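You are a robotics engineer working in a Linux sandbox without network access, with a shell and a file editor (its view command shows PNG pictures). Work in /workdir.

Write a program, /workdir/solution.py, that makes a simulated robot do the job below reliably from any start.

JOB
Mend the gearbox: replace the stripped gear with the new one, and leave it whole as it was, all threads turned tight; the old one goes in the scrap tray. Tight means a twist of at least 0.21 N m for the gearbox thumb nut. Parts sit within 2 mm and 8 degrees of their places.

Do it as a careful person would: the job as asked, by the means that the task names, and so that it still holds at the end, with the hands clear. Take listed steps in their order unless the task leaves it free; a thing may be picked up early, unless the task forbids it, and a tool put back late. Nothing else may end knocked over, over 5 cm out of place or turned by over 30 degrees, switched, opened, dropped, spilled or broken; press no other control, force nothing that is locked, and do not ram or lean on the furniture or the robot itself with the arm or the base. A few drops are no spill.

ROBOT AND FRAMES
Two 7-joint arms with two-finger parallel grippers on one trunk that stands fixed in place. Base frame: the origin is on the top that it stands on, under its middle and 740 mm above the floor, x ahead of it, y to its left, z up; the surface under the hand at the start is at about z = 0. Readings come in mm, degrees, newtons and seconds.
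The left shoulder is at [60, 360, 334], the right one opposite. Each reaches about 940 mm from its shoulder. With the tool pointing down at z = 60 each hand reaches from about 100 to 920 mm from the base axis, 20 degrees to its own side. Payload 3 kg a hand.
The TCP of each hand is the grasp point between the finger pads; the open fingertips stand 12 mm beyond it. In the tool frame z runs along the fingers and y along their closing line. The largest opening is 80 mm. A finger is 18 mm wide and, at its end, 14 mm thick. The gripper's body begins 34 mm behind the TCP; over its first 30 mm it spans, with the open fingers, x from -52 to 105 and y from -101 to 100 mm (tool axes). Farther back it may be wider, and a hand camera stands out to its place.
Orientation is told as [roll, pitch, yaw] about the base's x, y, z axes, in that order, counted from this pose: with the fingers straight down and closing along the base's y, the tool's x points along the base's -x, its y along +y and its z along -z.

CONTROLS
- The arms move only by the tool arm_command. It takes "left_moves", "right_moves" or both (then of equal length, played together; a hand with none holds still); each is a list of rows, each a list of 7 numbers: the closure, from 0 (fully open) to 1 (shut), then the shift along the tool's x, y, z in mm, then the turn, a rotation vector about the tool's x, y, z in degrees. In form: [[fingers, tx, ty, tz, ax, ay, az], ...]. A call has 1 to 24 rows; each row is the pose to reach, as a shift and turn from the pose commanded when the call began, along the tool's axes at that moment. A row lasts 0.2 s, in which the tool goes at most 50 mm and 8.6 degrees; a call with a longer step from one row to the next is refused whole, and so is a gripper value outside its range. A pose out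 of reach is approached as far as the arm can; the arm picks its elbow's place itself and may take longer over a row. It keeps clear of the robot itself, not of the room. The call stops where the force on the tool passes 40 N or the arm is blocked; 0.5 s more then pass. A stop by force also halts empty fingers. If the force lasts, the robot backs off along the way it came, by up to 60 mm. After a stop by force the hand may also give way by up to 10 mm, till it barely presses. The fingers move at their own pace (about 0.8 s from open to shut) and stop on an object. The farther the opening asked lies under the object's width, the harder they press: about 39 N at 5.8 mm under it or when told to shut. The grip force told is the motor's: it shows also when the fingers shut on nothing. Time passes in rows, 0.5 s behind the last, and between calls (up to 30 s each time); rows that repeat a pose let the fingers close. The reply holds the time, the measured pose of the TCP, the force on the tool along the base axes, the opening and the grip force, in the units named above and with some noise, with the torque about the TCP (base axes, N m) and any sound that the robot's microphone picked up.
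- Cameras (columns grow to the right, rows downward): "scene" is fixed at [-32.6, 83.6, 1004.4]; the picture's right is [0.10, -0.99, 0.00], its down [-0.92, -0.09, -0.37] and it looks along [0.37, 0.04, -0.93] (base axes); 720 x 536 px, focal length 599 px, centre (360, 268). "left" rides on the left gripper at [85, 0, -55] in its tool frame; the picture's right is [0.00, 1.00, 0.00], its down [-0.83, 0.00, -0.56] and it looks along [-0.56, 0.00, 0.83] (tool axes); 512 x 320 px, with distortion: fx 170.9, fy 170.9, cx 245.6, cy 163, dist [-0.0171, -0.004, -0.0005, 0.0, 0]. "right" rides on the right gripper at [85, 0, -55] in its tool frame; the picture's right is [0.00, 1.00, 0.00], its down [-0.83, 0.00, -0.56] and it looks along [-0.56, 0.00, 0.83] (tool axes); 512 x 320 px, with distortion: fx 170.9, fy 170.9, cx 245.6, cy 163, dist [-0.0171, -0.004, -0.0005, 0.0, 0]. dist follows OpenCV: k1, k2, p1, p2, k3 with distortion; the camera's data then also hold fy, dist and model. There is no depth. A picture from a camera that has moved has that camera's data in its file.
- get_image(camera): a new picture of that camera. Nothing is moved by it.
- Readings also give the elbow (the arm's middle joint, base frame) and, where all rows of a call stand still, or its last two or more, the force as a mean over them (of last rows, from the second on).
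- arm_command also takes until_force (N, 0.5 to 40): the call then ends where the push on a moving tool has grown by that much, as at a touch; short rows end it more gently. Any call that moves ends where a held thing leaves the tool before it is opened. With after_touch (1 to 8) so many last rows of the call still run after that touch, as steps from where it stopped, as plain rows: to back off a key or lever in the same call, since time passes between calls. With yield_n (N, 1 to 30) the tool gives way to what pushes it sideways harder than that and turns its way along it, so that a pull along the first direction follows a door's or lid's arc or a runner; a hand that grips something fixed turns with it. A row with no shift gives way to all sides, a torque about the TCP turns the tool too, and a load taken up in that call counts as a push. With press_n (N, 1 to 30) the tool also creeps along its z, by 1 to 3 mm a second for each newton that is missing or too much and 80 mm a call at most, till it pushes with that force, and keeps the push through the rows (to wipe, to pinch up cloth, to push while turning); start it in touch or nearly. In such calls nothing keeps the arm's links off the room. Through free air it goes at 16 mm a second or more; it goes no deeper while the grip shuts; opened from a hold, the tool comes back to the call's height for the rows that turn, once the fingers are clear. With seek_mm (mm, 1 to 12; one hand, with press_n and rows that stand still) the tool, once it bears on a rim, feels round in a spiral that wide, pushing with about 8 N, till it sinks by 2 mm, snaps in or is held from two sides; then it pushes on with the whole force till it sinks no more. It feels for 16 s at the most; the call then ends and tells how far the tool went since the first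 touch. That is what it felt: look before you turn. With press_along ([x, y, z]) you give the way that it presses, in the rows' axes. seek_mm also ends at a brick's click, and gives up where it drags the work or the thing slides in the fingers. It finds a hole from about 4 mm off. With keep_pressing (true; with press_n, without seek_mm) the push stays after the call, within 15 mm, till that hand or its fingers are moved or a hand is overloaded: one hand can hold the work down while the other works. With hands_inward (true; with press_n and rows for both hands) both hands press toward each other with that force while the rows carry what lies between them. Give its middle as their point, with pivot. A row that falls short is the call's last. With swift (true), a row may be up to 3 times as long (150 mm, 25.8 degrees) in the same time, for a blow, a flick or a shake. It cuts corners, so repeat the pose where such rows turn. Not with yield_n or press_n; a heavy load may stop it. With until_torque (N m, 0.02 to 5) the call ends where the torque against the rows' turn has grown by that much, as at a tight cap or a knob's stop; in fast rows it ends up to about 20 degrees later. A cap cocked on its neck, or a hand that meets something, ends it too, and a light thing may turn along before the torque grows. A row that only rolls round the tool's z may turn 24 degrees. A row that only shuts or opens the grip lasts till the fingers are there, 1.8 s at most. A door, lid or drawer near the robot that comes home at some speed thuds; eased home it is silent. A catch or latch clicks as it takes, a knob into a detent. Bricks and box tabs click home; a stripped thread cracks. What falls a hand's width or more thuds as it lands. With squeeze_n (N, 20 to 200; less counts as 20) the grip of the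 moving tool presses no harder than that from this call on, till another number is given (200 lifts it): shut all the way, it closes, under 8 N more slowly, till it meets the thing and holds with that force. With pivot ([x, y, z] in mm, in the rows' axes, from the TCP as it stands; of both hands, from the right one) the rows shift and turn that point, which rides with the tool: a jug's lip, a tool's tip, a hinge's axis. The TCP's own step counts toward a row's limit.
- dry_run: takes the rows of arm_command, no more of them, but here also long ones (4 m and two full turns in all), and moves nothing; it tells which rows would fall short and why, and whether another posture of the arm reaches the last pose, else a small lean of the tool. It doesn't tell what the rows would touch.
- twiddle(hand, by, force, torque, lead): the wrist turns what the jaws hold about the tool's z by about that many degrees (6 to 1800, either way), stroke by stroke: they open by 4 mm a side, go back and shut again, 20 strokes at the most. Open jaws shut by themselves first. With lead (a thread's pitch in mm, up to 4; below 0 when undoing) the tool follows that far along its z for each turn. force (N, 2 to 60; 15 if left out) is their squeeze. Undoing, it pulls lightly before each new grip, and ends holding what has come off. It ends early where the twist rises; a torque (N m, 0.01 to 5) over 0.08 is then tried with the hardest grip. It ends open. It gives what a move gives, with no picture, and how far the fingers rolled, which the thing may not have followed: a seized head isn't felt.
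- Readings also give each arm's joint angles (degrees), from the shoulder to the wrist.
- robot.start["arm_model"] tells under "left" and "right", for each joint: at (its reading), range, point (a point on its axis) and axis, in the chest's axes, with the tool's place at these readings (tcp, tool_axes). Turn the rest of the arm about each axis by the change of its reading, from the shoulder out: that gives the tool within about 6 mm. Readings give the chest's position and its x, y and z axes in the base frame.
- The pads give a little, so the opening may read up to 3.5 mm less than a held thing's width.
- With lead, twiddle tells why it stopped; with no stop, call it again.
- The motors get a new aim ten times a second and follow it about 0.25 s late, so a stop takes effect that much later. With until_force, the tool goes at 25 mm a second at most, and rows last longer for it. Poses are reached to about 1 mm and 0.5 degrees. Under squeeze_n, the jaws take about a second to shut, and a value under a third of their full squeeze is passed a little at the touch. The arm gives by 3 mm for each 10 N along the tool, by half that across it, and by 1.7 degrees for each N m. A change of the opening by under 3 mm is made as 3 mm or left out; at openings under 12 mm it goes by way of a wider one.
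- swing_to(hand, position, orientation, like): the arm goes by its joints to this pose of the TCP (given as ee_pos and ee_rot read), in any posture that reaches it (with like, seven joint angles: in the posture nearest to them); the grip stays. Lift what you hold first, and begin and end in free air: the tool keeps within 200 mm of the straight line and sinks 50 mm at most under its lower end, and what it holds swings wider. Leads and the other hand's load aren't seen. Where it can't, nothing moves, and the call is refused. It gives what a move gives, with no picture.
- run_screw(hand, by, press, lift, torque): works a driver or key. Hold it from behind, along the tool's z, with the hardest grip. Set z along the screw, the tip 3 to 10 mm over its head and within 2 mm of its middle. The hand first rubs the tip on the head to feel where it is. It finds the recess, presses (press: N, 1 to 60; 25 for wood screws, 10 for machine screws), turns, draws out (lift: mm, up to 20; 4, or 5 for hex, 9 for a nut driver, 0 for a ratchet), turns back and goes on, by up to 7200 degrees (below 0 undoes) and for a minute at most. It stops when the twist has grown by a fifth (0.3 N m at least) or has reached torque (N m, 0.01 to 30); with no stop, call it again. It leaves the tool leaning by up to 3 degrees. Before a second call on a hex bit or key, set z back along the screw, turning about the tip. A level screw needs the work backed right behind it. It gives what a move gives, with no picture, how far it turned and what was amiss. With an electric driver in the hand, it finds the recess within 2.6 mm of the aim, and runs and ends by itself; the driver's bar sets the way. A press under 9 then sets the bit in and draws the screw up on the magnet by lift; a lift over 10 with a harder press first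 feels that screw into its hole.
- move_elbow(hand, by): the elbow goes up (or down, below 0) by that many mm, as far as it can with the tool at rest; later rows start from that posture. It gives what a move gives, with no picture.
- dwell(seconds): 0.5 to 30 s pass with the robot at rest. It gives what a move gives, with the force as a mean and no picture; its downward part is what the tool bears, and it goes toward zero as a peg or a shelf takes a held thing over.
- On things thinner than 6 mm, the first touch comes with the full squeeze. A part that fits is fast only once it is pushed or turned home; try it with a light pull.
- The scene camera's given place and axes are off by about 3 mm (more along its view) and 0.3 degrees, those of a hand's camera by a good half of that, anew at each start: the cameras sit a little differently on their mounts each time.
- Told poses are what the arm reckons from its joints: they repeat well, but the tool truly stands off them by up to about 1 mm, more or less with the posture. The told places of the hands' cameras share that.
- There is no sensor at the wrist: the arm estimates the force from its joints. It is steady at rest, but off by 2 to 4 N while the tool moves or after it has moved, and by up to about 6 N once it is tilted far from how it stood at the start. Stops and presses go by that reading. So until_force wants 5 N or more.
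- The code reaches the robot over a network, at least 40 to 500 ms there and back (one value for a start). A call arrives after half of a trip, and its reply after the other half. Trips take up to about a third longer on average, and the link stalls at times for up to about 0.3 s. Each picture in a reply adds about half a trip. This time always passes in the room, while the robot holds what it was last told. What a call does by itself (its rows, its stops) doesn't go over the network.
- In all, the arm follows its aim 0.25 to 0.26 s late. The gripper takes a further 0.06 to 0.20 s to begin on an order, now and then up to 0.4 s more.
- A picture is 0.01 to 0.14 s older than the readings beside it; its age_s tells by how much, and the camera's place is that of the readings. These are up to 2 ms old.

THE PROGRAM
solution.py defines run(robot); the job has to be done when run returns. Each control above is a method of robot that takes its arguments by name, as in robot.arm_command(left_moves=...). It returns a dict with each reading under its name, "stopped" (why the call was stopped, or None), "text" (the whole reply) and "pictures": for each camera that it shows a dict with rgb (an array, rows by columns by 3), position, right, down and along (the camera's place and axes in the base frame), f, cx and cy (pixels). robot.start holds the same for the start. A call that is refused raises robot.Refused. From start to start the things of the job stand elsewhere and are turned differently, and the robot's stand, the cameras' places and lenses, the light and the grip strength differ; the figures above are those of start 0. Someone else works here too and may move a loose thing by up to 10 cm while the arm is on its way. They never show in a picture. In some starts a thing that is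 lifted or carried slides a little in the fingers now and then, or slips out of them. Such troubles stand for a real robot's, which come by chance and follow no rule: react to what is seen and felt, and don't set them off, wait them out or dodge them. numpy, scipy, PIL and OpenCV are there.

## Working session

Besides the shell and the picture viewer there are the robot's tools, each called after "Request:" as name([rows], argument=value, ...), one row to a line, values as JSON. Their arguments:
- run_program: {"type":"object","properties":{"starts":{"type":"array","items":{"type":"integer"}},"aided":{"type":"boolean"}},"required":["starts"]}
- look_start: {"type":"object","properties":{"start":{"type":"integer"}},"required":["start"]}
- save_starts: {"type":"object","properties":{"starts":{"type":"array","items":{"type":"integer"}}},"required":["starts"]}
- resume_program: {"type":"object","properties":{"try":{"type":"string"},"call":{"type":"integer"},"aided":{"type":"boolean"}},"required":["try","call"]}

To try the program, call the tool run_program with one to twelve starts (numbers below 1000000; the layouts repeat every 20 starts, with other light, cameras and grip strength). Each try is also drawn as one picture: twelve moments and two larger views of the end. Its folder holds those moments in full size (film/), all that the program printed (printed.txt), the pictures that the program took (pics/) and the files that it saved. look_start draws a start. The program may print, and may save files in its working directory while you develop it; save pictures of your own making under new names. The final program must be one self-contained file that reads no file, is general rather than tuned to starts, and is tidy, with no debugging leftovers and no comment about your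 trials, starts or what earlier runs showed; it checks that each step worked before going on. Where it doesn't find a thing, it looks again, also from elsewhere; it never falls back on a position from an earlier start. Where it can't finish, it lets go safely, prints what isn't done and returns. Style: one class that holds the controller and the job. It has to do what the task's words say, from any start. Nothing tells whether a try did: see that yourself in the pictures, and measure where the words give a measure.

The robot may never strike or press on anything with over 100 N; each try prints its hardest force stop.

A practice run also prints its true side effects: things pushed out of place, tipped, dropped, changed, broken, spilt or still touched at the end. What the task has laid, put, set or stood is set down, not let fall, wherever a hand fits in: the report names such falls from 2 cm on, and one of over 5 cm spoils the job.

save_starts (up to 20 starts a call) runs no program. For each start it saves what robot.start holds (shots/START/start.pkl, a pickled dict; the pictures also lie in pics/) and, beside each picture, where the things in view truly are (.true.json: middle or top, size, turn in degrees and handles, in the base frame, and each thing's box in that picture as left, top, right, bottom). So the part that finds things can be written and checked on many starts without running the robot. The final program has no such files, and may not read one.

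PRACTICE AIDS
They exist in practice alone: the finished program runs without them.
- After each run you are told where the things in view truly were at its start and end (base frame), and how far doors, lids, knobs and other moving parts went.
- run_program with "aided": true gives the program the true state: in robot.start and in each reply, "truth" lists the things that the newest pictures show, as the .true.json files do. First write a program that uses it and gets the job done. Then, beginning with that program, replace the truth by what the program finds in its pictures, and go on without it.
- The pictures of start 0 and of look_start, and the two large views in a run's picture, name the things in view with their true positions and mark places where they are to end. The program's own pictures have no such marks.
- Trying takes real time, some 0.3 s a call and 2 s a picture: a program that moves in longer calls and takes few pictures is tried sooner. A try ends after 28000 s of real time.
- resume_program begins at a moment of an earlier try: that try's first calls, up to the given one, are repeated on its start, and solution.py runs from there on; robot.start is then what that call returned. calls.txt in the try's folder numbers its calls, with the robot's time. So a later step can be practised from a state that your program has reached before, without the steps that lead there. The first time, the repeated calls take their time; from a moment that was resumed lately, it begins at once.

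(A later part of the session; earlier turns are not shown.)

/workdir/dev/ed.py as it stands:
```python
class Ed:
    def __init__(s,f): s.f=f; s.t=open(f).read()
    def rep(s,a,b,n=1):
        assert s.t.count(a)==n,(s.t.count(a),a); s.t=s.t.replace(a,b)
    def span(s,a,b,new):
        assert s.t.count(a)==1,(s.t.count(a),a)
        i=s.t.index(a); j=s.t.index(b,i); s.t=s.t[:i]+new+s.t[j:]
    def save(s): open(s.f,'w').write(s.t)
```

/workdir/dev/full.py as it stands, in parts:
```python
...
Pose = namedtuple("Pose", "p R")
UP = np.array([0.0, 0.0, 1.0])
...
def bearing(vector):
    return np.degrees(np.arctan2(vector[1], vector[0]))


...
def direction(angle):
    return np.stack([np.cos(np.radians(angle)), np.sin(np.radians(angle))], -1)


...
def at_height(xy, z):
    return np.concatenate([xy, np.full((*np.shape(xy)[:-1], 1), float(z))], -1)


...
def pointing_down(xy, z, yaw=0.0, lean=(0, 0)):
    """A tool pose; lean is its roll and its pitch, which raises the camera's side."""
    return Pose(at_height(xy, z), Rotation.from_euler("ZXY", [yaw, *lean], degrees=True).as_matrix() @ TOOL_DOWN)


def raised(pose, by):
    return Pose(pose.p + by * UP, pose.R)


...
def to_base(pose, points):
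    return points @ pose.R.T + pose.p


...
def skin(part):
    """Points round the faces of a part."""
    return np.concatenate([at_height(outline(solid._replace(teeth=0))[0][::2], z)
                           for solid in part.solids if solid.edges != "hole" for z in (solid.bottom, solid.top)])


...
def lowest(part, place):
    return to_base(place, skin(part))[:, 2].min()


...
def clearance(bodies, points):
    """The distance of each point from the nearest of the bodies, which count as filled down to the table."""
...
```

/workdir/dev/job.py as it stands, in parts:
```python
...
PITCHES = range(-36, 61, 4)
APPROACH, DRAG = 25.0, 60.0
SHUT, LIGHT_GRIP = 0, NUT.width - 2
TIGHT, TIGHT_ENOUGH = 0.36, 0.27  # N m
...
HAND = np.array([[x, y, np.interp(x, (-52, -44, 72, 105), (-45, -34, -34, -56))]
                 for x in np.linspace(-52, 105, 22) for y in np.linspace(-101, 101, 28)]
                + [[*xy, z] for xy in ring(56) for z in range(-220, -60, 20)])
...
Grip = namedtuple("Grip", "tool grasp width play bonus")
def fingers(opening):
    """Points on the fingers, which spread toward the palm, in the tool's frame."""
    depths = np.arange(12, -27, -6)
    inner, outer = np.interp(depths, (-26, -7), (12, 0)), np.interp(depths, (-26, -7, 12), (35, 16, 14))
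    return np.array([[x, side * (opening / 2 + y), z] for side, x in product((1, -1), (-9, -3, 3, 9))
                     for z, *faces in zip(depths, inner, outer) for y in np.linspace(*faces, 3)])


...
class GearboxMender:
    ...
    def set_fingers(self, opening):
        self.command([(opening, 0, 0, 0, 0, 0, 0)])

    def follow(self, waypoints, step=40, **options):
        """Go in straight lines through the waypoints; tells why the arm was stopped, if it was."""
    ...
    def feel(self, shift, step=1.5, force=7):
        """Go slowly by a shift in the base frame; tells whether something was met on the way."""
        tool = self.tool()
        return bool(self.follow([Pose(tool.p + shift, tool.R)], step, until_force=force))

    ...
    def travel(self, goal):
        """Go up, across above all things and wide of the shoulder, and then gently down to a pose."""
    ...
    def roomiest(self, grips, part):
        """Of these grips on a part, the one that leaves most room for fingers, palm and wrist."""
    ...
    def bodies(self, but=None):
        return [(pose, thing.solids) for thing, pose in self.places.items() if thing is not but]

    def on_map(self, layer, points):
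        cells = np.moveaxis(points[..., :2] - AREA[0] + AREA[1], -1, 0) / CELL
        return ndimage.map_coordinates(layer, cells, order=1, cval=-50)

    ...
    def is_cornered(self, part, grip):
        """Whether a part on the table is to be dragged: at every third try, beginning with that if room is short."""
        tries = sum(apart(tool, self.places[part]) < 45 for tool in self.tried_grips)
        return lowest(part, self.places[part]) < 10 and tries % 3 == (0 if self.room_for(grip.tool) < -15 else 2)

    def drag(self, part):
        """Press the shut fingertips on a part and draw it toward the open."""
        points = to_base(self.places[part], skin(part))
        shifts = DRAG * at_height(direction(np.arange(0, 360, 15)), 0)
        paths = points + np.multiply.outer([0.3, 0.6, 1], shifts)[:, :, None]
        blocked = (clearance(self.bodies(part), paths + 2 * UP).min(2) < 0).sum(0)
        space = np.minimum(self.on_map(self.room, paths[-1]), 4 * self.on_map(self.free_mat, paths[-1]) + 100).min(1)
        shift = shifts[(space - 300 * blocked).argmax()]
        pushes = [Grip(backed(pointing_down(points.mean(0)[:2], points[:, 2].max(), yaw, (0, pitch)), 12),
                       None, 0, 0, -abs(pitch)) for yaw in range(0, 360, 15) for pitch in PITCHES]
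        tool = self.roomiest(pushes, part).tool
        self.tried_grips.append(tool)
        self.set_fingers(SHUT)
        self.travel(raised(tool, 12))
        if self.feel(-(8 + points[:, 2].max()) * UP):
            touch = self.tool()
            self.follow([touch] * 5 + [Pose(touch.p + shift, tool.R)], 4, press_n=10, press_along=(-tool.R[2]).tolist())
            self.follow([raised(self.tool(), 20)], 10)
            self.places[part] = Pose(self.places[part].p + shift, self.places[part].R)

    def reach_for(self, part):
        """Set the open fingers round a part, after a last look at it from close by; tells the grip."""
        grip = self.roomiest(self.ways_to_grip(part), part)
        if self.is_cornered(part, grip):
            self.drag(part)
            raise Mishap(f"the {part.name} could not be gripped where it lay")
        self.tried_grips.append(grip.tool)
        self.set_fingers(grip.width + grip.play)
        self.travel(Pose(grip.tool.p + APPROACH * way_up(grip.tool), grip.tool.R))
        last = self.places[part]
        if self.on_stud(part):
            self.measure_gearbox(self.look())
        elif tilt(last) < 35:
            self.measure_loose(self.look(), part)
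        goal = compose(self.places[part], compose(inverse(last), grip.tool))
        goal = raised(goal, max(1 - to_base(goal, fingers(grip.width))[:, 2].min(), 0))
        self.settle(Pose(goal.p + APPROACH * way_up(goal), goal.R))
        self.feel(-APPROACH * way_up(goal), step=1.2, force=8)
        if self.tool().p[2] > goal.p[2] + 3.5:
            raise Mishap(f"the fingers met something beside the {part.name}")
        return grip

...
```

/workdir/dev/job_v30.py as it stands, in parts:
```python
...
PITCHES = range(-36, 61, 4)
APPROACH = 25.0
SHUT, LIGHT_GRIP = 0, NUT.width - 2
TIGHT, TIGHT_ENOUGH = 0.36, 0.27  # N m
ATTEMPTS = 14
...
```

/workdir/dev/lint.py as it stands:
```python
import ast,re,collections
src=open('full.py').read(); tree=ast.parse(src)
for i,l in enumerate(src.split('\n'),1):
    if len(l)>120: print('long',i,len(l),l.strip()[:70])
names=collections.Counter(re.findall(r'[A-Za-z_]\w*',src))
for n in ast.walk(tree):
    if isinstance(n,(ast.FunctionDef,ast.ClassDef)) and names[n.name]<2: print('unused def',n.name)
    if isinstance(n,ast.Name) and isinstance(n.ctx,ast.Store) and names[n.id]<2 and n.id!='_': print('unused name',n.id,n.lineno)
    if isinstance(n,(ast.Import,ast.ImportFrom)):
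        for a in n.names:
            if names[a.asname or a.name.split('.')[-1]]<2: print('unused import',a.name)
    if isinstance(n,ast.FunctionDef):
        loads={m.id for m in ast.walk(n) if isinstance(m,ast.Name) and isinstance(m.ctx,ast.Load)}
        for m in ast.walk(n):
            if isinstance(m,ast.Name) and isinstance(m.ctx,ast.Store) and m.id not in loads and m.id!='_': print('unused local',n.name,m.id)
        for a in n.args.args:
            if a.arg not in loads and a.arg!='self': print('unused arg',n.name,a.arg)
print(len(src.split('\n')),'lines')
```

```bash
cd /workdir; cat dev/core.py
```

```text
"""Mends the gearbox: its stripped gear goes in the scrap tray, the new one takes its place.

Things are found by colour in the hand cameras' pictures and then measured by laying the edges of
their known shapes on the edges seen. Lengths are in mm and angles in degrees.
"""
from collections import namedtuple
from dataclasses import dataclass, replace
from functools import partial
from itertools import product

import cv2
import numpy as np
from scipy import ndimage
from scipy.spatial.transform import Rotation


# ---------------------------------------------------------------- geometry

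Pose = namedtuple("Pose", "p R")
UP = np.array([0.0, 0.0, 1.0])
TOOL_DOWN = np.diag([-1.0, 1.0, -1.0])


def turn(vector):
    return Rotation.from_rotvec(vector, degrees=True).as_matrix()


def turn_vector(R):
    return Rotation.from_matrix(R).as_rotvec(degrees=True)


def heading(R):
    return np.degrees(np.arctan2(R[1, 0] - R[0, 1], R[0, 0] + R[1, 1]))


def bearing(vector):
    return np.degrees(np.arctan2(vector[1], vector[0]))


def tilt(pose):
    return np.degrees(np.arccos(np.clip(pose.R[2, 2], -1, 1)))


def direction(angle):
    return np.stack([np.cos(np.radians(angle)), np.sin(np.radians(angle))], -1)


def wrap(angle, period=360.0):
    return (angle + period / 2) % period - period / 2


def at_height(xy, z):
    return np.concatenate([xy, np.full((*np.shape(xy)[:-1], 1), float(z))], -1)


def upright(xy, z, yaw=0.0):
    return Pose(at_height(xy, z), turn(yaw * UP))


def pointing_down(xy, z, yaw=0.0, lean=(0, 0)):
    """A tool pose; lean is its roll and its pitch, which raises the camera's side."""
    return Pose(at_height(xy, z), Rotation.from_euler("ZXY", [yaw, *lean], degrees=True).as_matrix() @ TOOL_DOWN)


def raised(pose, by):
    return Pose(pose.p + by * UP, pose.R)


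def backed(pose, by):
    return Pose(pose.p - by * pose.R[:, 2], pose.R)


def spun(pose, by):
    return Pose(pose.p, pose.R @ turn(by * UP))


def compose(a, b):
    return Pose(a.p + a.R @ b.p, a.R @ b.R)


def inverse(pose):
    return Pose(-pose.p @ pose.R, pose.R.T)


def to_base(pose, points):
    return points @ pose.R.T + pose.p


def to_local(pose, points):
    return (points - pose.p) @ pose.R


def apart(a, b):
    return np.linalg.norm(a.p[:2] - b.p[:2])


def gap(a, b):
    """The distance and the angle between two poses."""
    return np.linalg.norm(b.p - a.p), np.linalg.norm(turn_vector(a.R.T @ b.R))


def between(a, b, share):
    return Pose(a.p + share * (b.p - a.p), a.R @ turn(share * turn_vector(a.R.T @ b.R)))


def away_from(centre, xy, radius):
    return centre + (xy - centre) * max(radius / np.linalg.norm(xy - centre), 1)


# ---------------------------------------------------------------- the things of the job

# An upright block with rounded corners. edges names what is traced of its top face: "none", "all",
# "far" (where no side shows), "bright" (lighter than its surround) or "hole" (darker).
# The face itself lies higher than these edges by crown.
Solid = namedtuple("Solid", "x y half_x half_y corner bottom top edges teeth phase crown", defaults=("none", 0, 0, 0))
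# Points at one height that show a colour (weight above 0) or must not show it (below 0).
Mark = namedtuple("Mark", "colour weight xy z")


@dataclass(frozen=True, eq=False)
class Thing:
    name: str
    solids: list
    marks: list
    period: float       # the turn that leaves it looking the same
    width: float = 0    # between the fingers
    play: float = 0     # by which they open beyond that on the gearbox
    depth: float = 0    # of its foot under the grasp point
    seat: float = 0     # height of its foot in the whole gearbox


def disc(x, y, radius, bottom, top, edges="none", teeth=0):
    return Solid(x, y, radius, radius, radius, bottom, top, edges, teeth)


def ring(radius, x=0.0):
    return [x, 0] + radius * direction(np.arange(0, 360, 30))


def frame(half_x, half_y, x=0.0):
    return [x, 0] + np.array([[i, j] for i in (-1, -0.5, 0, 0.5, 1) for j in (-1, -0.5, 0, 0.5, 1)
                              if 1 in (abs(i), abs(j))]) * [half_x, half_y]


def tray(half_x, half_y, top):
    return ([Solid(0, 0, half_x, half_y, 0, 0, 1, crown=TRAY_FLOOR - 1)]
            + [Solid(side * (half_x - 2), 0, 2, half_y, 0, 0, top) for side in (1, -1)]
            + [Solid(0, side * (half_y - 2), half_x, 2, 0, 0, top) for side in (1, -1)])


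def gear(name, colour, edges):
    solids = [disc(0, 0, 11.8, 10, 22, "all"), disc(0, 0, 4.1, 0, 22, "hole"), disc(0, 0, 26, 0, 10, edges, 24)]
    marks = [Mark(colour, 0.3, ring(8), 22), Mark(colour, 0.7, ring(19), 10), Mark(colour, -0.7, ring(34), 10)]
    return Thing(name, solids, marks, 15, width=24, play=7, depth=24, seat=40)


STUD_TOP, THREAD_START, LEAD, TRAY_FLOOR = 83.0, 78.0, 1.25, 4.0
BODY = Solid(-12, 0, 85, 50, 2, 0, 36, "far", crown=2)
PINION = disc(38, 0, 16, 40, 50, "bright", 14)
PLATFORM = disc(-52, 0, 30, 40, 50, "none", 28)
CORK = disc(-52, 0, 19, 65, 67, "bright")
POSTS = [disc(0, y, radius, 36, top) for y in (38, -38) for radius, top in ((6, 62), (3, 73))]
GEARBOX = Thing(
    "gearbox",
    [BODY, PINION, PLATFORM, CORK, disc(-52, 0, 21, 60, 66), disc(-52, 0, 3, 66, 74), disc(0, 0, 4, 36, STUD_TOP),
     *POSTS],
    [Mark("warm", 0.35, ring(14, -52), 67), Mark("warm", 0.2, ring(9, 38), 50), Mark("warm", -0.2, ring(27, -52), 55),
     Mark("dark", 0.45, frame(79, 44, -12), 36), Mark("mat", -0.3, frame(79, 44, -12), 36),
     Mark("pale", -0.4, frame(100, 65, -12), 20)], 360)
SCRAP_TRAY = Thing("scrap tray", tray(65, 65, 30),
                   [Mark("red", 1, frame(56, 56), 30), Mark("red", -0.7, frame(74, 74), 30)], 90)
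SPARES_TRAY = Thing("spares tray", tray(90, 100, 12),
                    [Mark("pale", 1, frame(80, 90), 8), Mark("pale", -1, frame(100, 110), 8)], 180)
NUT = Thing("thumb nut",
            [disc(0, 0, 8, 0, 4, "all"), disc(0, 0, 4.3, 0, 14, "hole"), disc(0, 0, 13.9, 4, 14, "all")],
            [Mark("brass", 1, ring(9), 14), Mark("brass", -0.8, ring(21), 14)],
            15, width=28, play=8, depth=14.5, seat=70)
BAR = Thing("bridge bar",
            [disc(0, -38, 3.1, 0, 8, "hole"), disc(0, 0, 4.2, 0, 8, "hole"), disc(0, 38, 3.1, 0, 8, "hole"),
             Solid(0, 0, 13.1, 47.2, 4.6, 0, 8, "all")],
            [Mark("blue", 1, frame(9, 43), 8), Mark("blue", -0.7, frame(19, 53), 8)],
            180, width=26, play=4.5, depth=12, seat=62)
OLD_GEAR = gear("stripped gear", "brown", "all")
NEW_GEAR = gear("new gear", "white", "bright")


def outside(solid, xy):
    """Signed distance of points from a solid's outline."""
    q = np.abs(xy - [solid.x, solid.y]) - [solid.half_x, solid.half_y] + solid.corner
    return np.linalg.norm(np.maximum(q, 0), axis=-1) + np.minimum(q.max(-1), 0) - solid.corner


def outline(solid):
    """Points along a solid's outline, with their outward normals."""
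    if solid.teeth:
        angles = solid.phase + 360 / solid.teeth * np.arange(solid.teeth)
        tooth = [(0, 0, 0), (1.4, 1.2, 68), (1.4, -1.2, -68), (2.8, 1.6, 68), (2.8, -1.6, -68)]
        outward, across = direction(angles), direction(angles + 90)
        points = np.concatenate([(solid.corner - drop) * outward + aside * across for drop, aside, _ in tooth])
        return points + [solid.x, solid.y], np.concatenate([direction(angles + slant) for _, _, slant in tooth])
    points, angles, bend = [], [], int(solid.corner)
    corners = (np.array([solid.half_x, solid.half_y]) - solid.corner) * [[1, 1], [-1, 1], [-1, -1], [1, -1]]
    for k in range(4):
        side = corners[(k + 1) % 4] - corners[k]
        straight = int(np.linalg.norm(side) / 3)
        points += [corners[k]] * bend + [corners[k] + side * (i + 0.5) / straight for i in range(straight)]
        angles += [90 * (k + (i + 0.5) / bend) for i in range(bend)] + [90 * (k + 1)] * straight
    normals = direction(np.array(angles))
    return np.array(points) + solid.corner * normals + [solid.x, solid.y], normals


def skin(part):
    """Points round the faces of a part."""
    return np.concatenate([at_height(outline(solid._replace(teeth=0))[0][::2], z)
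                           for solid in part.solids if solid.edges != "hole" for z in (solid.bottom, solid.top)])


def facets(part, count=250):
    """Points scattered evenly over a part, with their outward normals."""
    def distance(points):
        xy, z = points[..., :2], points[..., 2]
        solids = [np.maximum(outside(solid, xy), np.maximum(solid.bottom - z, z - solid.top))
                  for solid in part.solids if solid.edges != "hole"]
        return np.max([np.min(solids, 0)] + [-outside(solid, xy) for solid in part.solids if solid.edges == "hole"], 0)

    points = np.random.default_rng(0).uniform(skin(part).min(0) - 1, skin(part).max(0) + 1, (40 * count, 3))
    points = points[np.abs(distance(points) + 0.7) < 0.4][:count]
    return points, distance(points[:, None] + np.eye(3) / 2) - distance(points[:, None] - np.eye(3) / 2)


def rim_centre(part):
    """The middle of a part's widest solid, which is its last."""
    return (part.solids[-1].bottom + part.solids[-1].top) / 2 * UP


def turned_over(part, place):
    """The pose that leaves a part's rim where it is, the other way up."""
    return compose(place, Pose(2 * rim_centre(part), turn([0, 180, 0])))


def lowest(part, place):
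    return to_base(place, skin(part))[:, 2].min()


def two_faced(part):
    """A part with the edges of its undersides too, which show when it lies askew."""
    undersides = [solid._replace(bottom=solid.top, top=solid.bottom) for solid in part.solids]
    return replace(part, solids=undersides + part.solids)


def hidden(bodies, points, eye, margin=1.5):
    """Which points are covered, as seen from eye, by any of the bodies (pairs of a pose and solids)."""
    covered = np.zeros(points.shape[:-1], bool)
    for pose, solids in bodies:
        local, source = to_local(pose, points), to_local(pose, eye)
        rise = source[2] - local[..., 2] + 1e-6
        for solid in solids:
            if solid.edges != "hole":
                z = np.linspace(solid.bottom, solid.top, 7).reshape(-1, *[1] * rise.ndim)
                share = (z - local[..., 2]) / rise
                crossing = local[..., :2] + (source - local)[..., :2] * share[..., None]
                covered |= ((share * np.abs(rise) > 0.5) & (share < 1) & (outside(solid, crossing) < margin)).any(0)
    return covered


def clearance(bodies, points):
    """The distance of each point from the nearest of the bodies, which count as filled down to the table."""
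    least = np.full(points.shape[:-1], np.inf)
    for pose, solids in bodies:
        local = to_local(pose, points)
        for solid in solids:
            above = local[..., 2] - solid.top - solid.crown
            least = np.minimum(least, np.maximum(outside(solid, local[..., :2]), above))
    return least


# ---------------------------------------------------------------- pictures

FINGER = [(13, -1, 16), (-7, -1, 19), (-26, 10, 38)]  # along the tool's z: inner and outer face
MAT_RGB = np.array([0.36, 0.50, 0.47])
CELL = 2.5


def camera(view, mount=None):
    """Place and axes (rows: right, down, along) of a picture's camera, corrected by its mounting error."""
    mount = view["mount"] if mount is None else mount
    return view["position"] + mount[:3] @ view["axes"], turn(mount[3:]).T @ view["axes"]


def project(view, points, mount=None):
    place, axes = camera(view, mount)
    local = (points - place) @ axes.T
    x, y = np.moveaxis(np.clip(local[..., :2] / np.maximum(local[..., 2:], 1.0), -2.2, 2.2), -1, 0)
    k1, k2, p1, p2, k3 = view.get("dist", np.zeros(5))
    r2 = np.minimum(x * x + y * y, 4.5)
    radial = 1 + r2 * (k1 + r2 * (k2 + r2 * k3))
    u = x * radial + 2 * p1 * x * y + p2 * (r2 + 2 * x * x)
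    v = y * radial + p1 * (r2 + 2 * y * y) + 2 * p2 * x * y
    return np.stack([view["f"] * u + view["cx"], view.get("fy", view["f"]) * v + view["cy"]], -1)


def sample(image, pixels):
    """Interpolated values of an image at an array of pixel positions; zero outside it."""
    if image.ndim == 3:
        return np.stack([sample(image[..., c], pixels) for c in range(image.shape[2])], -1)
    return ndimage.map_coordinates(image, [pixels[..., 1], pixels[..., 0]], order=1)


def camera_axes(picture):
    u, _, vt = np.linalg.svd(np.array([picture["right"], picture["down"], picture["along"]], float))
    return u @ vt


def make_view(picture, tcp, rig, mount, opening):
    """A hand camera's picture, tied to the tool, with its colours sorted and the hand itself masked."""
    view = dict(picture, axes=camera_axes(picture), mount=mount)
    tool = view["tool"] = Pose(tcp, view["axes"].T @ rig.R)
    view["position"] = to_base(tool, rig.p)
    rgb = cv2.GaussianBlur(view["rgb"].astype(np.float32) / 255, (0, 0), 0.6)
    view["lab"] = cv2.cvtColor(rgb, cv2.COLOR_RGB2Lab)

    clear = view["clear"] = np.zeros(rgb.shape[:2], np.float32)
    clear[5:int(project(view, to_base(tool, -22 * UP))[1]), 5:-5] = 1
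    for side in (1, -1):
        for section in zip(FINGER, FINGER[1:]):
            corners = [[x, side * (opening / 2 + y), z] for x in (-11, 11) for z, *faces in section for y in faces]
            pixels = project(view, to_base(tool, np.array(corners))).round().astype(np.int32)
            cv2.fillConvexPoly(clear, cv2.convexHull(pixels), 0)

    hue, vivid, _ = cv2.split(cv2.cvtColor(rgb, cv2.COLOR_RGB2HSV))
    teal = (hue > 135) & (hue < 200) & (vivid > 0.12) & (clear > 0)
    if teal.sum() > 2000:
        rgb = (rgb * MAT_RGB / np.median(rgb[teal], axis=0)).astype(np.float32)
    hue, vivid, light = cv2.split(cv2.cvtColor(rgb, cv2.COLOR_RGB2HSV))
    colours = dict(
        mat=(hue > 135) & (hue < 198) & (vivid > 0.13), blue=(hue > 203) & (hue < 245) & (vivid > 0.3),
        red=((hue < 13) | (hue > 345)) & (vivid > 0.5), brown=(hue > 13) & (hue < 31) & (vivid > 0.5),
        brass=(hue > 33) & (hue < 100) & (vivid > 0.42), warm=(hue > 20) & (hue < 65) & (vivid > 0.4),
        pale=(hue > 15) & (hue < 70) & (vivid < 0.42) & (light > 0.35), dark=(vivid < 0.3) & (light < 0.48),
        white=rgb.min(2).clip(0, 1))
    view.update({name: shown * clear for name, shown in colours.items()})
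    return view


def plan_view(view, colour, points):
    """How much each point of a level grid shows a colour; white counts as such against its surround."""
    plan = sample(view[colour], project(view, points))
    if colour == "white":
        surround = cv2.medianBlur((plan * 255).astype(np.uint8), int(90 / CELL) | 1) / 255
        plan = np.clip((plan / np.maximum(surround, 0.3) - 1.05) / 0.12, 0, 1)
    return plan


def level_grid(middle, half_size):
    steps = [np.arange(-int(half / CELL), int(half / CELL) + 1) * CELL for half in half_size]
    return middle + np.stack(np.meshgrid(*steps, indexing="ij"), -1)


def distance_from(region):
    """Each grid point's distance from a region, below zero inside it."""
    return CELL * (ndimage.distance_transform_edt(~region) - ndimage.distance_transform_edt(region))


def likely_places(view, thing, middle, half_size, height=0, allowed=lambda points: True):
    """The few upright poses at this height where the picture best shows a thing's colours."""
    pad = int(max(np.linalg.norm(mark.xy, axis=1).max() for mark in thing.marks) / CELL) + 1
    grid = level_grid(middle, np.add(half_size, pad * CELL))
    plans = [plan_view(view, mark.colour, at_height(grid, height + mark.z)) for mark in thing.marks]
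    grid = grid[pad:-pad, pad:-pad]
    rows, columns = grid.shape[:2]
    yaws = np.arange(0, thing.period, 5 if thing.period > 15 else 15)
    scores = np.zeros((len(yaws), rows, columns), np.float32)
    for score, yaw in zip(scores, yaws):
        for plan, mark in zip(plans, thing.marks):
            cells = np.round(mark.xy @ turn(yaw * UP)[:2, :2].T / CELL).astype(int) + pad
            score += mark.weight / len(cells) * sum(plan[i:i + rows, j:j + columns] for i, j in cells)
    scores = ndimage.gaussian_filter(scores, (0.6, 0.8, 0.8), mode=("wrap", "nearest", "nearest"))
    best, places = scores.max(0) * allowed(at_height(grid, height)), []
    while len(places) < 4 and best.max() > 0.42:
        i, j = np.unravel_index(best.argmax(), best.shape)
        places.append((best[i, j], upright(grid[i, j], height, yaws[scores[:, i, j].argmax()])))
        best[np.linalg.norm(grid - grid[i, j], axis=2) < 25] = 0
    return places


def lying_flat(view, part, middle, half_size):
    """The likely poses of a part that lies flat on the table or in a tray, either way up."""
    overhang = skin(part)[:, 2].max() - 2 * rim_centre(part)[2]
    return ([pose for _, pose in likely_places(view, part, middle, half_size, 2)]
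            + [turned_over(part, pose) for _, pose in likely_places(view, part, middle, half_size, 2 + overhang)])


def colour_space(view, part, cells, gearbox):
    """For stacked level grids, from 1 where a picture shows a part's colour to -1 where it shows another.

    The gearbox's own wheels have like colours, so what is seen on them counts less."""
    shown = np.stack([plan_view(view, part.marks[0].colour, cells[:, :, k]) for k in range(cells.shape[2])], 2)
    trust = view["clear"].copy()
    for wheel in (PINION, PLATFORM, CORK) if part is not BAR else ():
        rim = outline(wheel._replace(teeth=0))[0]
        rims = np.concatenate([at_height(rim, wheel.bottom), at_height(rim, wheel.top)])
        pixels = project(view, to_base(gearbox, rims))
        cv2.fillConvexPoly(trust, cv2.convexHull(pixels.round().astype(np.int32)), 0.25)
    return (2 * shown - 1) * sample(trust, project(view, cells))


def coverage(views, part, cells, spaces):
    """A function of rim centres and turns: how much of its own colour less others the part covers in the pictures."""
    points, normals = facets(part)
    spokes = points - rim_centre(part)

    def rate(p, R):
        index = np.moveaxis(p[:, None] + spokes @ R.transpose(0, 2, 1) - cells[0, 0, 0], -1, 0) / CELL
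        total = 0
        for view, space in zip(views, spaces):
            sight = camera(view)[0] - p
            facing = np.einsum("pi,pij->pj", sight / np.linalg.norm(sight, axis=1, keepdims=True), R) @ normals.T
            total += (facing.clip(0) * ndimage.map_coordinates(space, index, order=1, cval=-1)).mean(1)
        return 4 * total / len(views)

    return rate


def climb(rate, starts, count=300):
    """The best poses that are reached by random steps uphill from some of these points."""
    random = np.random.default_rng(0)
    p, R = random.choice(starts, count), turn(random.normal(0, 180, (count, 3)))
    scores = rate(p, R)
    for size in np.linspace(1, 0.1, 80):
        new_p, new_R = p + random.normal(0, 5 * size, (count, 3)), turn(random.normal(0, 20 * size, (count, 3))) @ R
        new_scores = rate(new_p, new_R)
        better = new_scores > scores
        p[better], R[better], scores[better] = new_p[better], new_R[better], new_scores[better]
    poses = []
    while len(poses) < 10 and scores.max() > 0:
        k = scores.argmax()
        poses.append(Pose(p[k], R[k]))
        scores[(np.linalg.norm(p - p[k], axis=1) < 12) & (R[:, :, 2] @ R[k, :, 2] > 0.85)] = 0
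    return poses


def traced(view, solid, pose, bodies, mount):
    """The edge points of a solid that a picture should show, and their tangents, in the thing's frame."""
    eye = camera(view, mount)[0]
    source = to_local(pose, eye)
    xy, normals = outline(solid)
    steepness = (source[2] - solid.top + 1e-6) / (solid.top - solid.bottom)
    side_shown = ((source[:2] - xy) * normals).sum(1) / abs(steepness)
    if steepness > 0:
        keep = {"far": side_shown < 0, "all": (side_shown < 0.3) | (side_shown > 2.5)}.get(solid.edges, True)
    else:
        keep = (side_shown > 2.5) & (solid.edges != "hole") & (solid.teeth == 0)
    points, beside = at_height(xy, solid.top), at_height(xy + 1.6 * normals * (steepness < 0), solid.top)
    keep = keep & (sample(view["clear"], project(view, to_base(pose, points), mount)) > 0.9)
    keep &= ~hidden(bodies, to_base(pose, beside), eye)
    return points[keep], np.cross(np.copysign(UP, source[2] - solid.top), at_height(normals, 0))[keep]


def nearest_edges(view, pixels, normals, reach, edges):
    """Offset along each normal to the clearest edge nearby, and how far that edge is to be trusted."""
    steps = np.arange(-reach - 1.5, reach + 1.51, 0.5)
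    line = pixels[:, None] + steps[None, :, None] * normals[:, None]
    tangents = normals[:, None, ::-1] * [1, -1]
    profile = sum(sample(view["lab"], line + side * tangents) for side in (-0.7, 0, 0.7)) / 3
    change = profile[:, 4:] - profile[:, :-4]
    slope = np.linalg.norm(change, axis=2)
    before, here, after, steps = slope[:, :-2], slope[:, 1:-1], slope[:, 2:], steps[3:-3]
    polarity = {"bright": -1, "hole": 1}.get(edges, 0)
    peaks = (here >= before) & (here >= after) & (polarity * change[:, 1:-1, 0] >= 0)
    best = np.arange(len(pixels)), (peaks * np.sqrt(here) * np.exp(-0.5 * (steps / reach) ** 2)).argmax(1)
    fraction = 0.25 * (before - after) / np.minimum(before - 2 * here + after, -1e-6)
    return steps[best[1]] + fraction[best].clip(-0.5, 0.5), peaks[best] * np.clip((here[best] - 2) / 6, 0, 1)


def tooth_phase(views, solid, pose, bodies, mount=None):
    """The angle at which a gear's teeth stand in its thing's frame."""
    angles = np.arange(12 * solid.teeth) * 30 / solid.teeth
    circle = to_base(pose, at_height([solid.x, solid.y] + (solid.corner - 2.2) * direction(angles), solid.top))
    total = 0j
    for view in views:
        pixels = project(view, circle, mount)
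        seen = (sample(view["clear"], pixels) > 0.9) & ~hidden(bodies, circle, camera(view, mount)[0])
        light = sample(view["lab"][..., 0], pixels)
        ripple = (light - ndimage.uniform_filter1d(light, 12, mode="wrap")) * seen
        total += ripple @ np.exp(1j * np.radians(angles) * solid.teeth)
    return np.degrees(np.angle(total)) / solid.teeth


Fit = namedtuple("Fit", "pose quality mount")


def fit(views, thing, guess, slack, others=(), mount_slack=(0,) * 6):
    """Move a thing's pose (and the camera's mounting error) until its edges lie on those in the pictures.

    slack is how far the guess may be off along and about the thing's own axes; others are the bodies
    that may cover it. The quality is the share of its edge points that were found in place."""
    spread = np.concatenate([slack, mount_slack]).clip(1e-4)
    solids, x = list(thing.solids), np.zeros(12)

    def state(x):
        return compose(guess, Pose(x[:3], turn(x[3:6]))), views[0]["mount"] + x[6:]

    for stage, reach in enumerate((6, 4, 3, 2, 1.5, 1.5)):
        pose, mount = state(x)
        nudged = [state(x + 0.01 * nudge) for nudge in np.eye(12)]
        bodies, found = [(pose, solids), *others], []
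        for i, solid in enumerate(solids):
            if solid.edges == "none":
                continue
            if solid.teeth and stage < 3:
                solid = disc(solid.x, solid.y, solid.corner - 1.5, solid.bottom, solid.top, solid.edges)
            elif solid.teeth and stage == 3:
                solid = solids[i] = solid._replace(phase=tooth_phase(views, solid, pose, bodies, mount))
            for view in views:
                points, tangents = traced(view, solid, pose, bodies, mount)
                pixels = project(view, to_base(pose, points), mount)
                along = project(view, to_base(pose, points + 0.1 * tangents), mount) - pixels
                normals = along[:, ::-1] * [-1, 1] / np.linalg.norm(along, axis=1, keepdims=True).clip(1e-9)
                slopes = [((project(view, to_base(p, points), m) - pixels) * normals).sum(1) / 0.01 for p, m in nudged]
                found.append(np.column_stack([*nearest_edges(view, pixels, normals, reach, solid.edges), *slopes]))
        found = np.concatenate(found)
        offsets, trust, slopes, step = found[:, 0], found[:, 1], found[:, 2:], np.zeros(12)
        for scale in reach * np.array([1, 0.7, 0.5, 0.4, 0.3, 0.3]):
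            weight = trust / (1 + ((offsets - slopes @ step) / scale) ** 2) ** 2
            step = np.linalg.solve(slopes.T @ (weight[:, None] * slopes) + np.diag(spread ** -2.0),
                                   slopes.T @ (weight * offsets) - x / spread ** 2)
        x = x + step
    pose, mount = state(x)
    if solids[-1].teeth:
        pose = spun(pose, solids[-1].phase)
    in_place = (np.abs(offsets - slopes @ step) < 0.8) & (trust > 0.1)
    return Fit(pose, in_place.sum() / max(len(offsets), 30 * len(views)), mount)


def best_fit(fits):
    """The best of a series of fits, which is cut short at a plainly good one."""
    best = next(fits)
    while best.quality < 0.8 and (other := next(fits, None)):
        best = other if other.quality > best.quality + 0.03 else best
    return best
```

```bash
cd /workdir; cat dev/dbg.py; cat dev/inj3.py; cat dev/lg.py; cat dev/ev.py
```

```text
# ---- development only
import time as _time
np.set_printoptions(precision=1, suppress=True, linewidth=220)
_log = open('log.txt', 'w')
def _L(*a):
    print(*a, file=_log, flush=True)
def _P(p):
    return 'None' if p is None else f"{np.round(p.p,1)} yaw {heading(p.R):.1f} tilt {tilt(p):.1f}"
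_fit = fit
def fit(views, thing, guess, slack, others=(), mount_slack=(0,) * 6):
    r = _fit(views, thing, guess, slack, others, mount_slack)
    _L('      fit', thing.name, len(views), 'q %.2f' % r.quality, _P(r.pose), '| from', _P(guess), *([np.round(r.mount, 2).tolist()] if max(mount_slack) else []))
    return r
MAXM = 6
class Abort(Exception): pass
class Dev(GearboxMender):
    n = 0
    emax = 0
    def call(self, control, **o):
        try:
            return super().call(control, **o)
        finally:
            self.n += 1; t = self.tool(); rows = o.pop(self.hand + '_moves', []); r = self.readings
            E = np.array(self.reading('elbow')); self.emax = max(self.emax, E[1])
            extra = [l for l in r['text'].split('\n') if not l.startswith(('left_', 'right_', 'chest', 't:', 'stopped')) and not any(k in l for k in ('mean', 'stops so', 'joints allow', 'head pan'))]
            _L(f"   #{self.n} t{r['t']:.0f} {self.hand[0]}", f'n{len(rows)}' if rows else control, (o if rows else '') or '', t.p, self.reading('ee_rot'), 'F', self.reading('contact_force'), 'Tz', self.reading('ft_torque')[2], 'w', self.reading('gripper_width'), 'Ey %.0f lat %.0f' % (E[1], direction(bearing(t.p[:2] - SHOULDERS[self.hand]) + 90) @ (E[:2] - SHOULDERS[self.hand])), (r['stopped'] or '').split(';')[0], *extra)
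    truth = None
    def true(self, part):
        return [(t['centre'], t['tilt']) for t in self.truth or [] if part.name in t['name']]
    def twist(self, a):
        r = super().twist(a); self.tw = getattr(self, 'tw', []) + [r]; return r
    def look(self):
        v = super().look(); self.n += 1
        import pickle; pickle.dump(dict(n=self.n, hand=self.hand, tcp=self.tool().p, w=self.reading('gripper_width'), mount=v['mount'], pic={k: v[k] for k in 'rgb position right down along f fy cx cy dist'.split()}, rig=tuple(self.rigs[self.hand]), places={t.name: tuple(p) for t, p in self.places.items()}, truth=self.truth), open(f'look{self.n:03d}.pkl', 'wb')) if self.in_doubt else None
        _L(f'   #{self.n} look', self.hand, 'w', self.reading('gripper_width'), 'tcp', v['tool'].p.tolist())
        return v
def _wrap(name):
    f = getattr(GearboxMender, name)
    def g(self, *a, **k):
        if name not in ('roomiest', 'use', 'release'): _L('>', name, *[getattr(x, 'name', '') for x in a if isinstance(x, Thing)])
        try: r = f(self, *a, **k)
        except Mishap as m:
            if name in ('bring', 'tighten', 'find_things') and m is not getattr(self, 'lastm', None): self.lastm = m; _L('!! MISHAP', m); self.mis = getattr(self, 'mis', 0) + 1
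            if getattr(self, 'mis', 0) >= MAXM: raise Abort(m)
            raise
        if name in ('locate',): _L('   =', _P(self.places[a[0]]), 'mid', to_base(self.places[a[0]], a[0].solids[-1].top / 2 * UP if a[0] in (NUT, BAR) else 11 * UP), 'TRUE', self.true(a[0]))
        if name == 'roomiest': _L('   =', r.tool.p, 'turn %.0f' % self.wrist_turn(r.tool), 'lean', np.degrees(np.arcsin(r.tool.R[2, :2])), 'play',r.play,'w %.0f bonus %.0f strain %.0f' % (r.width, r.bonus, self.strain(r.tool)), 'of', len(a[0]))
        if name in ('measure_grasp', 'pick'): _L('   grasp', self.grasp.p, turn_vector(GRIP_AXES.T @ self.grasp.R))
        if name in ('meshing_turn', 'tighten'): _L('   =', r)
        return r
    setattr(Dev, name, g)
for _n in 'drag roomiest search_askew survey calibrate locate measure_grasp meshing_turn reach_for pick lift release set_down park pass_over measure_nut scrap fit_on run_nut tighten bring use find_things'.split(): _wrap(_n)
DEV = Dev
def run(robot):
    d = DEV(robot); gi = robot.get_image
    def get_image(**k):
        r = gi(**k); d.truth = r.get('truth'); return r
    class Proxy:
        def __getattr__(self, k): return get_image if k == 'get_image' else getattr(robot, k)
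    d.robot = Proxy()
    try: d.mend()
    except Abort as a: print('ABORT', a)
    print('t', d.readings['t'], 'calls', d.n, 'emax', d.emax, 'twists', getattr(d, 'tw', [])[-8:])


# ---- drill: resumed with the bar by the left arm's base
MAXM = 10
class Inj(Dev):
    forced = ()
    def __init__(self, robot):
        class R:
            start = dict(robot.start, pictures={h: robot.get_image(camera=h)['pictures'][h] for h in SIDES})
        super().__init__(R); self.robot = robot
    def is_cornered(self, part, grip):
        if part is NUT and part not in self.forced:
            self.forced += (part,); return True
        return super().is_cornered(part, grip)
    def mend(self):
        self.hand = 'right'; self.openings['right'] = 40
        self.survey()
        self.places.update({BAR: upright([150, 170], 0, 90), NUT: upright([250, 201], 0), NEW_GEAR: self.seat(NEW_GEAR)})
        print(self.attempt(partial(self.bring, BAR, GEARBOX, self.is_seated, self.fit_on)))
        self.fit_on = self.park
        self.bring.__func__
        try: self.bring(NUT, GEARBOX, self.is_seated, self.park)
        except Mishap as m: print(m)
        self.in_doubt = True; self.free_hand(); self.locate(NUT, self.places[GEARBOX])
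DEV = Inj
import sys,re
# lg.py run from to [f]: log lines between calls
d,a,b=sys.argv[1],int(sys.argv[2]),int(sys.argv[3]); fits=len(sys.argv)>4
n=0
for l in open(f'/workdir/runs/{d}/log.txt'):
    m=re.match(r'\s+#(\d+)',l)
    if m: n=int(m.group(1))
    if a<=n<=b and (fits or not l.startswith('      fit')) and not l.startswith('> use'):
        l=re.sub(r'\s+',' ',l).replace(', ',',').replace('[ ','[').replace("until_force",'uf').replace("the force on the tool",'force').replace(' (right hand)','').replace(' (left hand)','')
        if fits and sys.argv[4]=='s': l=l.split('| from')[0]
        print(l[:230])
import sys,re
# ev.py run [from to]: events only
d=sys.argv[1]; a,b=(int(sys.argv[2]),int(sys.argv[3])) if len(sys.argv)>3 else (0,9999); n=0
for l in open(f'/workdir/runs/{d}/log.txt'):
    m=re.match(r'\s+#(\d+)',l)
    if m: n=int(m.group(1))
    if a<=n<=b and (l.startswith(('**','!!','   = [')) or 'passed its limit' in l or 'blocked' in l):
        l=re.sub(r'\s+',' ',l).replace(', ',',').replace('[ ','[').replace('.0,',',').replace('.0]',']').replace('. ',' ')
        print(n,l[:150])
```

```bash
cd /workdir/dev; cp job.py job_v35.py; cat > /tmp/edit.py <<'EOF'
from ed import Ed
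e=Ed('job.py')
s=open('job.py').read()
a=s.index('    def drag(self, part):'); b=s.index('    def reach_for(self, part):')
e.rep(s[a:b], '''    def ways_to_rake(self, part):
        """Poses of the nearly shut fingers behind a part, the better the more open the table ahead of it is."""
        points, rakes = to_base(self.places[part], skin(part)), []
        for angle in range(0, 360, 15):
            way = at_height(direction(angle), 0)
            path = points + 2 * UP + np.multiply.outer([0.3, 0.6, 1], RAKE_LENGTH * way)[:, None]
            blocked = (clearance(self.bodies(part), path).min(1) < 0).sum()
            space = np.minimum(self.on_map(self.room, path[-1]), 4 * self.on_map(self.free_mat, path[-1]) + 100).min()
            for yaw, pitch in product((angle, angle + 180), PITCHES):
                tool = pointing_down(points.mean(0)[:2], 0, yaw, (0, pitch))
                tool = raised(tool, lowest(part, self.places[part]) + 3 - to_base(tool, fingers(RAKE))[:, 2].min())
                tips = to_base(tool, fingers(RAKE))
                overlap = (tips[tips[:, 2] < points[:, 2].max() + 6] @ way).max() - (points @ way).min()
                if to_base(tool, HAND)[:, 2].min() > points[:, 2].max():
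                    rakes.append(Grip(Pose(tool.p - (overlap + 4) * way, tool.R), None, RAKE, 0,
                                      3 * space - 600 * blocked - abs(pitch)))
        return rakes

    def rake(self, part):
        """Draw a part out into the open."""
        tool, place = self.roomiest(self.ways_to_rake(part), part).tool, self.places[part]
        shift = RAKE_LENGTH * at_height(direction(bearing(to_base(place, skin(part)).mean(0) - tool.p)), 0)
        self.tried_grips.append(tool)
        self.set_fingers(RAKE)
        self.travel(raised(tool, APPROACH))
        self.feel(-APPROACH * UP, step=1.2, force=8)
        self.feel(shift, step=4, force=10)
        self.places[part] = Pose(place.p + (self.tool().p - tool.p) * [1, 1, 0], place.R)
        self.follow([raised(self.tool(), APPROACH)], 10)

''')
e.rep('APPROACH, DRAG = 25.0, 60.0\n', 'APPROACH = 25.0\nRAKE, RAKE_LENGTH = 16.0, 60.0  # the opening of the fingers and their way\n')
e.rep('            self.drag(part)\n','            self.rake(part)\n')
e.rep('is to be dragged: at every third try, beginning with that if room is short.','is to be raked out: at every third try, beginning with that if room is short.')
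e.save()
EOF
PYTHONPATH=. python /tmp/edit.py; sed -i "s/'drag roomiest/'rake roomiest/" dbg.py; ./mk.sh; cat full.py dbg.py inj3.py > ../solution.py; python lint.py
```

```text
unused local likely_places score
unused local likely_places score
unused def __init__
1417 lines
```

Request:
resume_program(try="031_start97", call=141)

```text
start 97: the program ran to its end; ended at 471 s after 65 calls; force stops 0; side effects: none; picture: runs/036_start97/film.png
truly, at the start (base frame, mm): gearbox body middle [309.0, 16.0, 42.0], turned -118.0 degrees; camera platform middle [290.0, -19.0, 57.0], turned -118.0 degrees; new gear middle [320.0, -243.0, 15.0], turned -90.0 degrees; bridge bar middle [314.0, 27.0, 66.0], turned -118.0 degrees; gearbox thumb nut middle [314.0, 27.0, 77.0], turned -118.0 degrees; stripped gear middle [316.0, 26.0, 51.0], turned -118.0 degrees; pan scrap top [371.0, 270.0, 4.0], turned -80.0 degrees; scrap tray middle [371.0, 270.0, 15.0], turned -80.0 degrees; gearbox leaflet middle [615.0, 3.0, 133.0], turned -90.0 degrees; spares tray middle [355.0, -268.0, 6.0], turned -90.0 degrees
truly, at the end (base frame, mm): gearbox body middle [309.0, 16.0, 42.0], turned -118.0 degrees; camera platform middle [290.0, -19.0, 57.0], turned -116.0 degrees; new gear middle [314.0, 27.0, 51.0], turned -104.0 degrees; bridge bar middle [99.0, 185.0, 4.0], turned -37.0 degrees; gearbox thumb nut middle [250.0, 201.0, 7.0], turned 100.0 degrees; stripped gear middle [371.0, 267.0, 15.0], turned -141.0 degrees; pan scrap top [371.0, 270.0, 4.0], turned -80.0 degrees; scrap tray middle [371.0, 270.0, 15.0], turned -80.0 degrees
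Trying again: the bridge bar could not be gripped where it lay.
Trying again: the bridge bar could not be gripped where it lay.
Trying again: the bridge bar has slipped out of the fingers.
Trying again: the hand did not get where it was sent.
Trying again: the hand did not get where it was sent.
Trying again: the hand did not get where it was sent.
Trying again: the hand did not get where it was sent.
Trying again: the hand did not get where it was sent.
Trying again: the hand did not get where it was sent.
ABORT the hand did not get where it was sent
t 470.6 calls 63 emax 0 twists []
```

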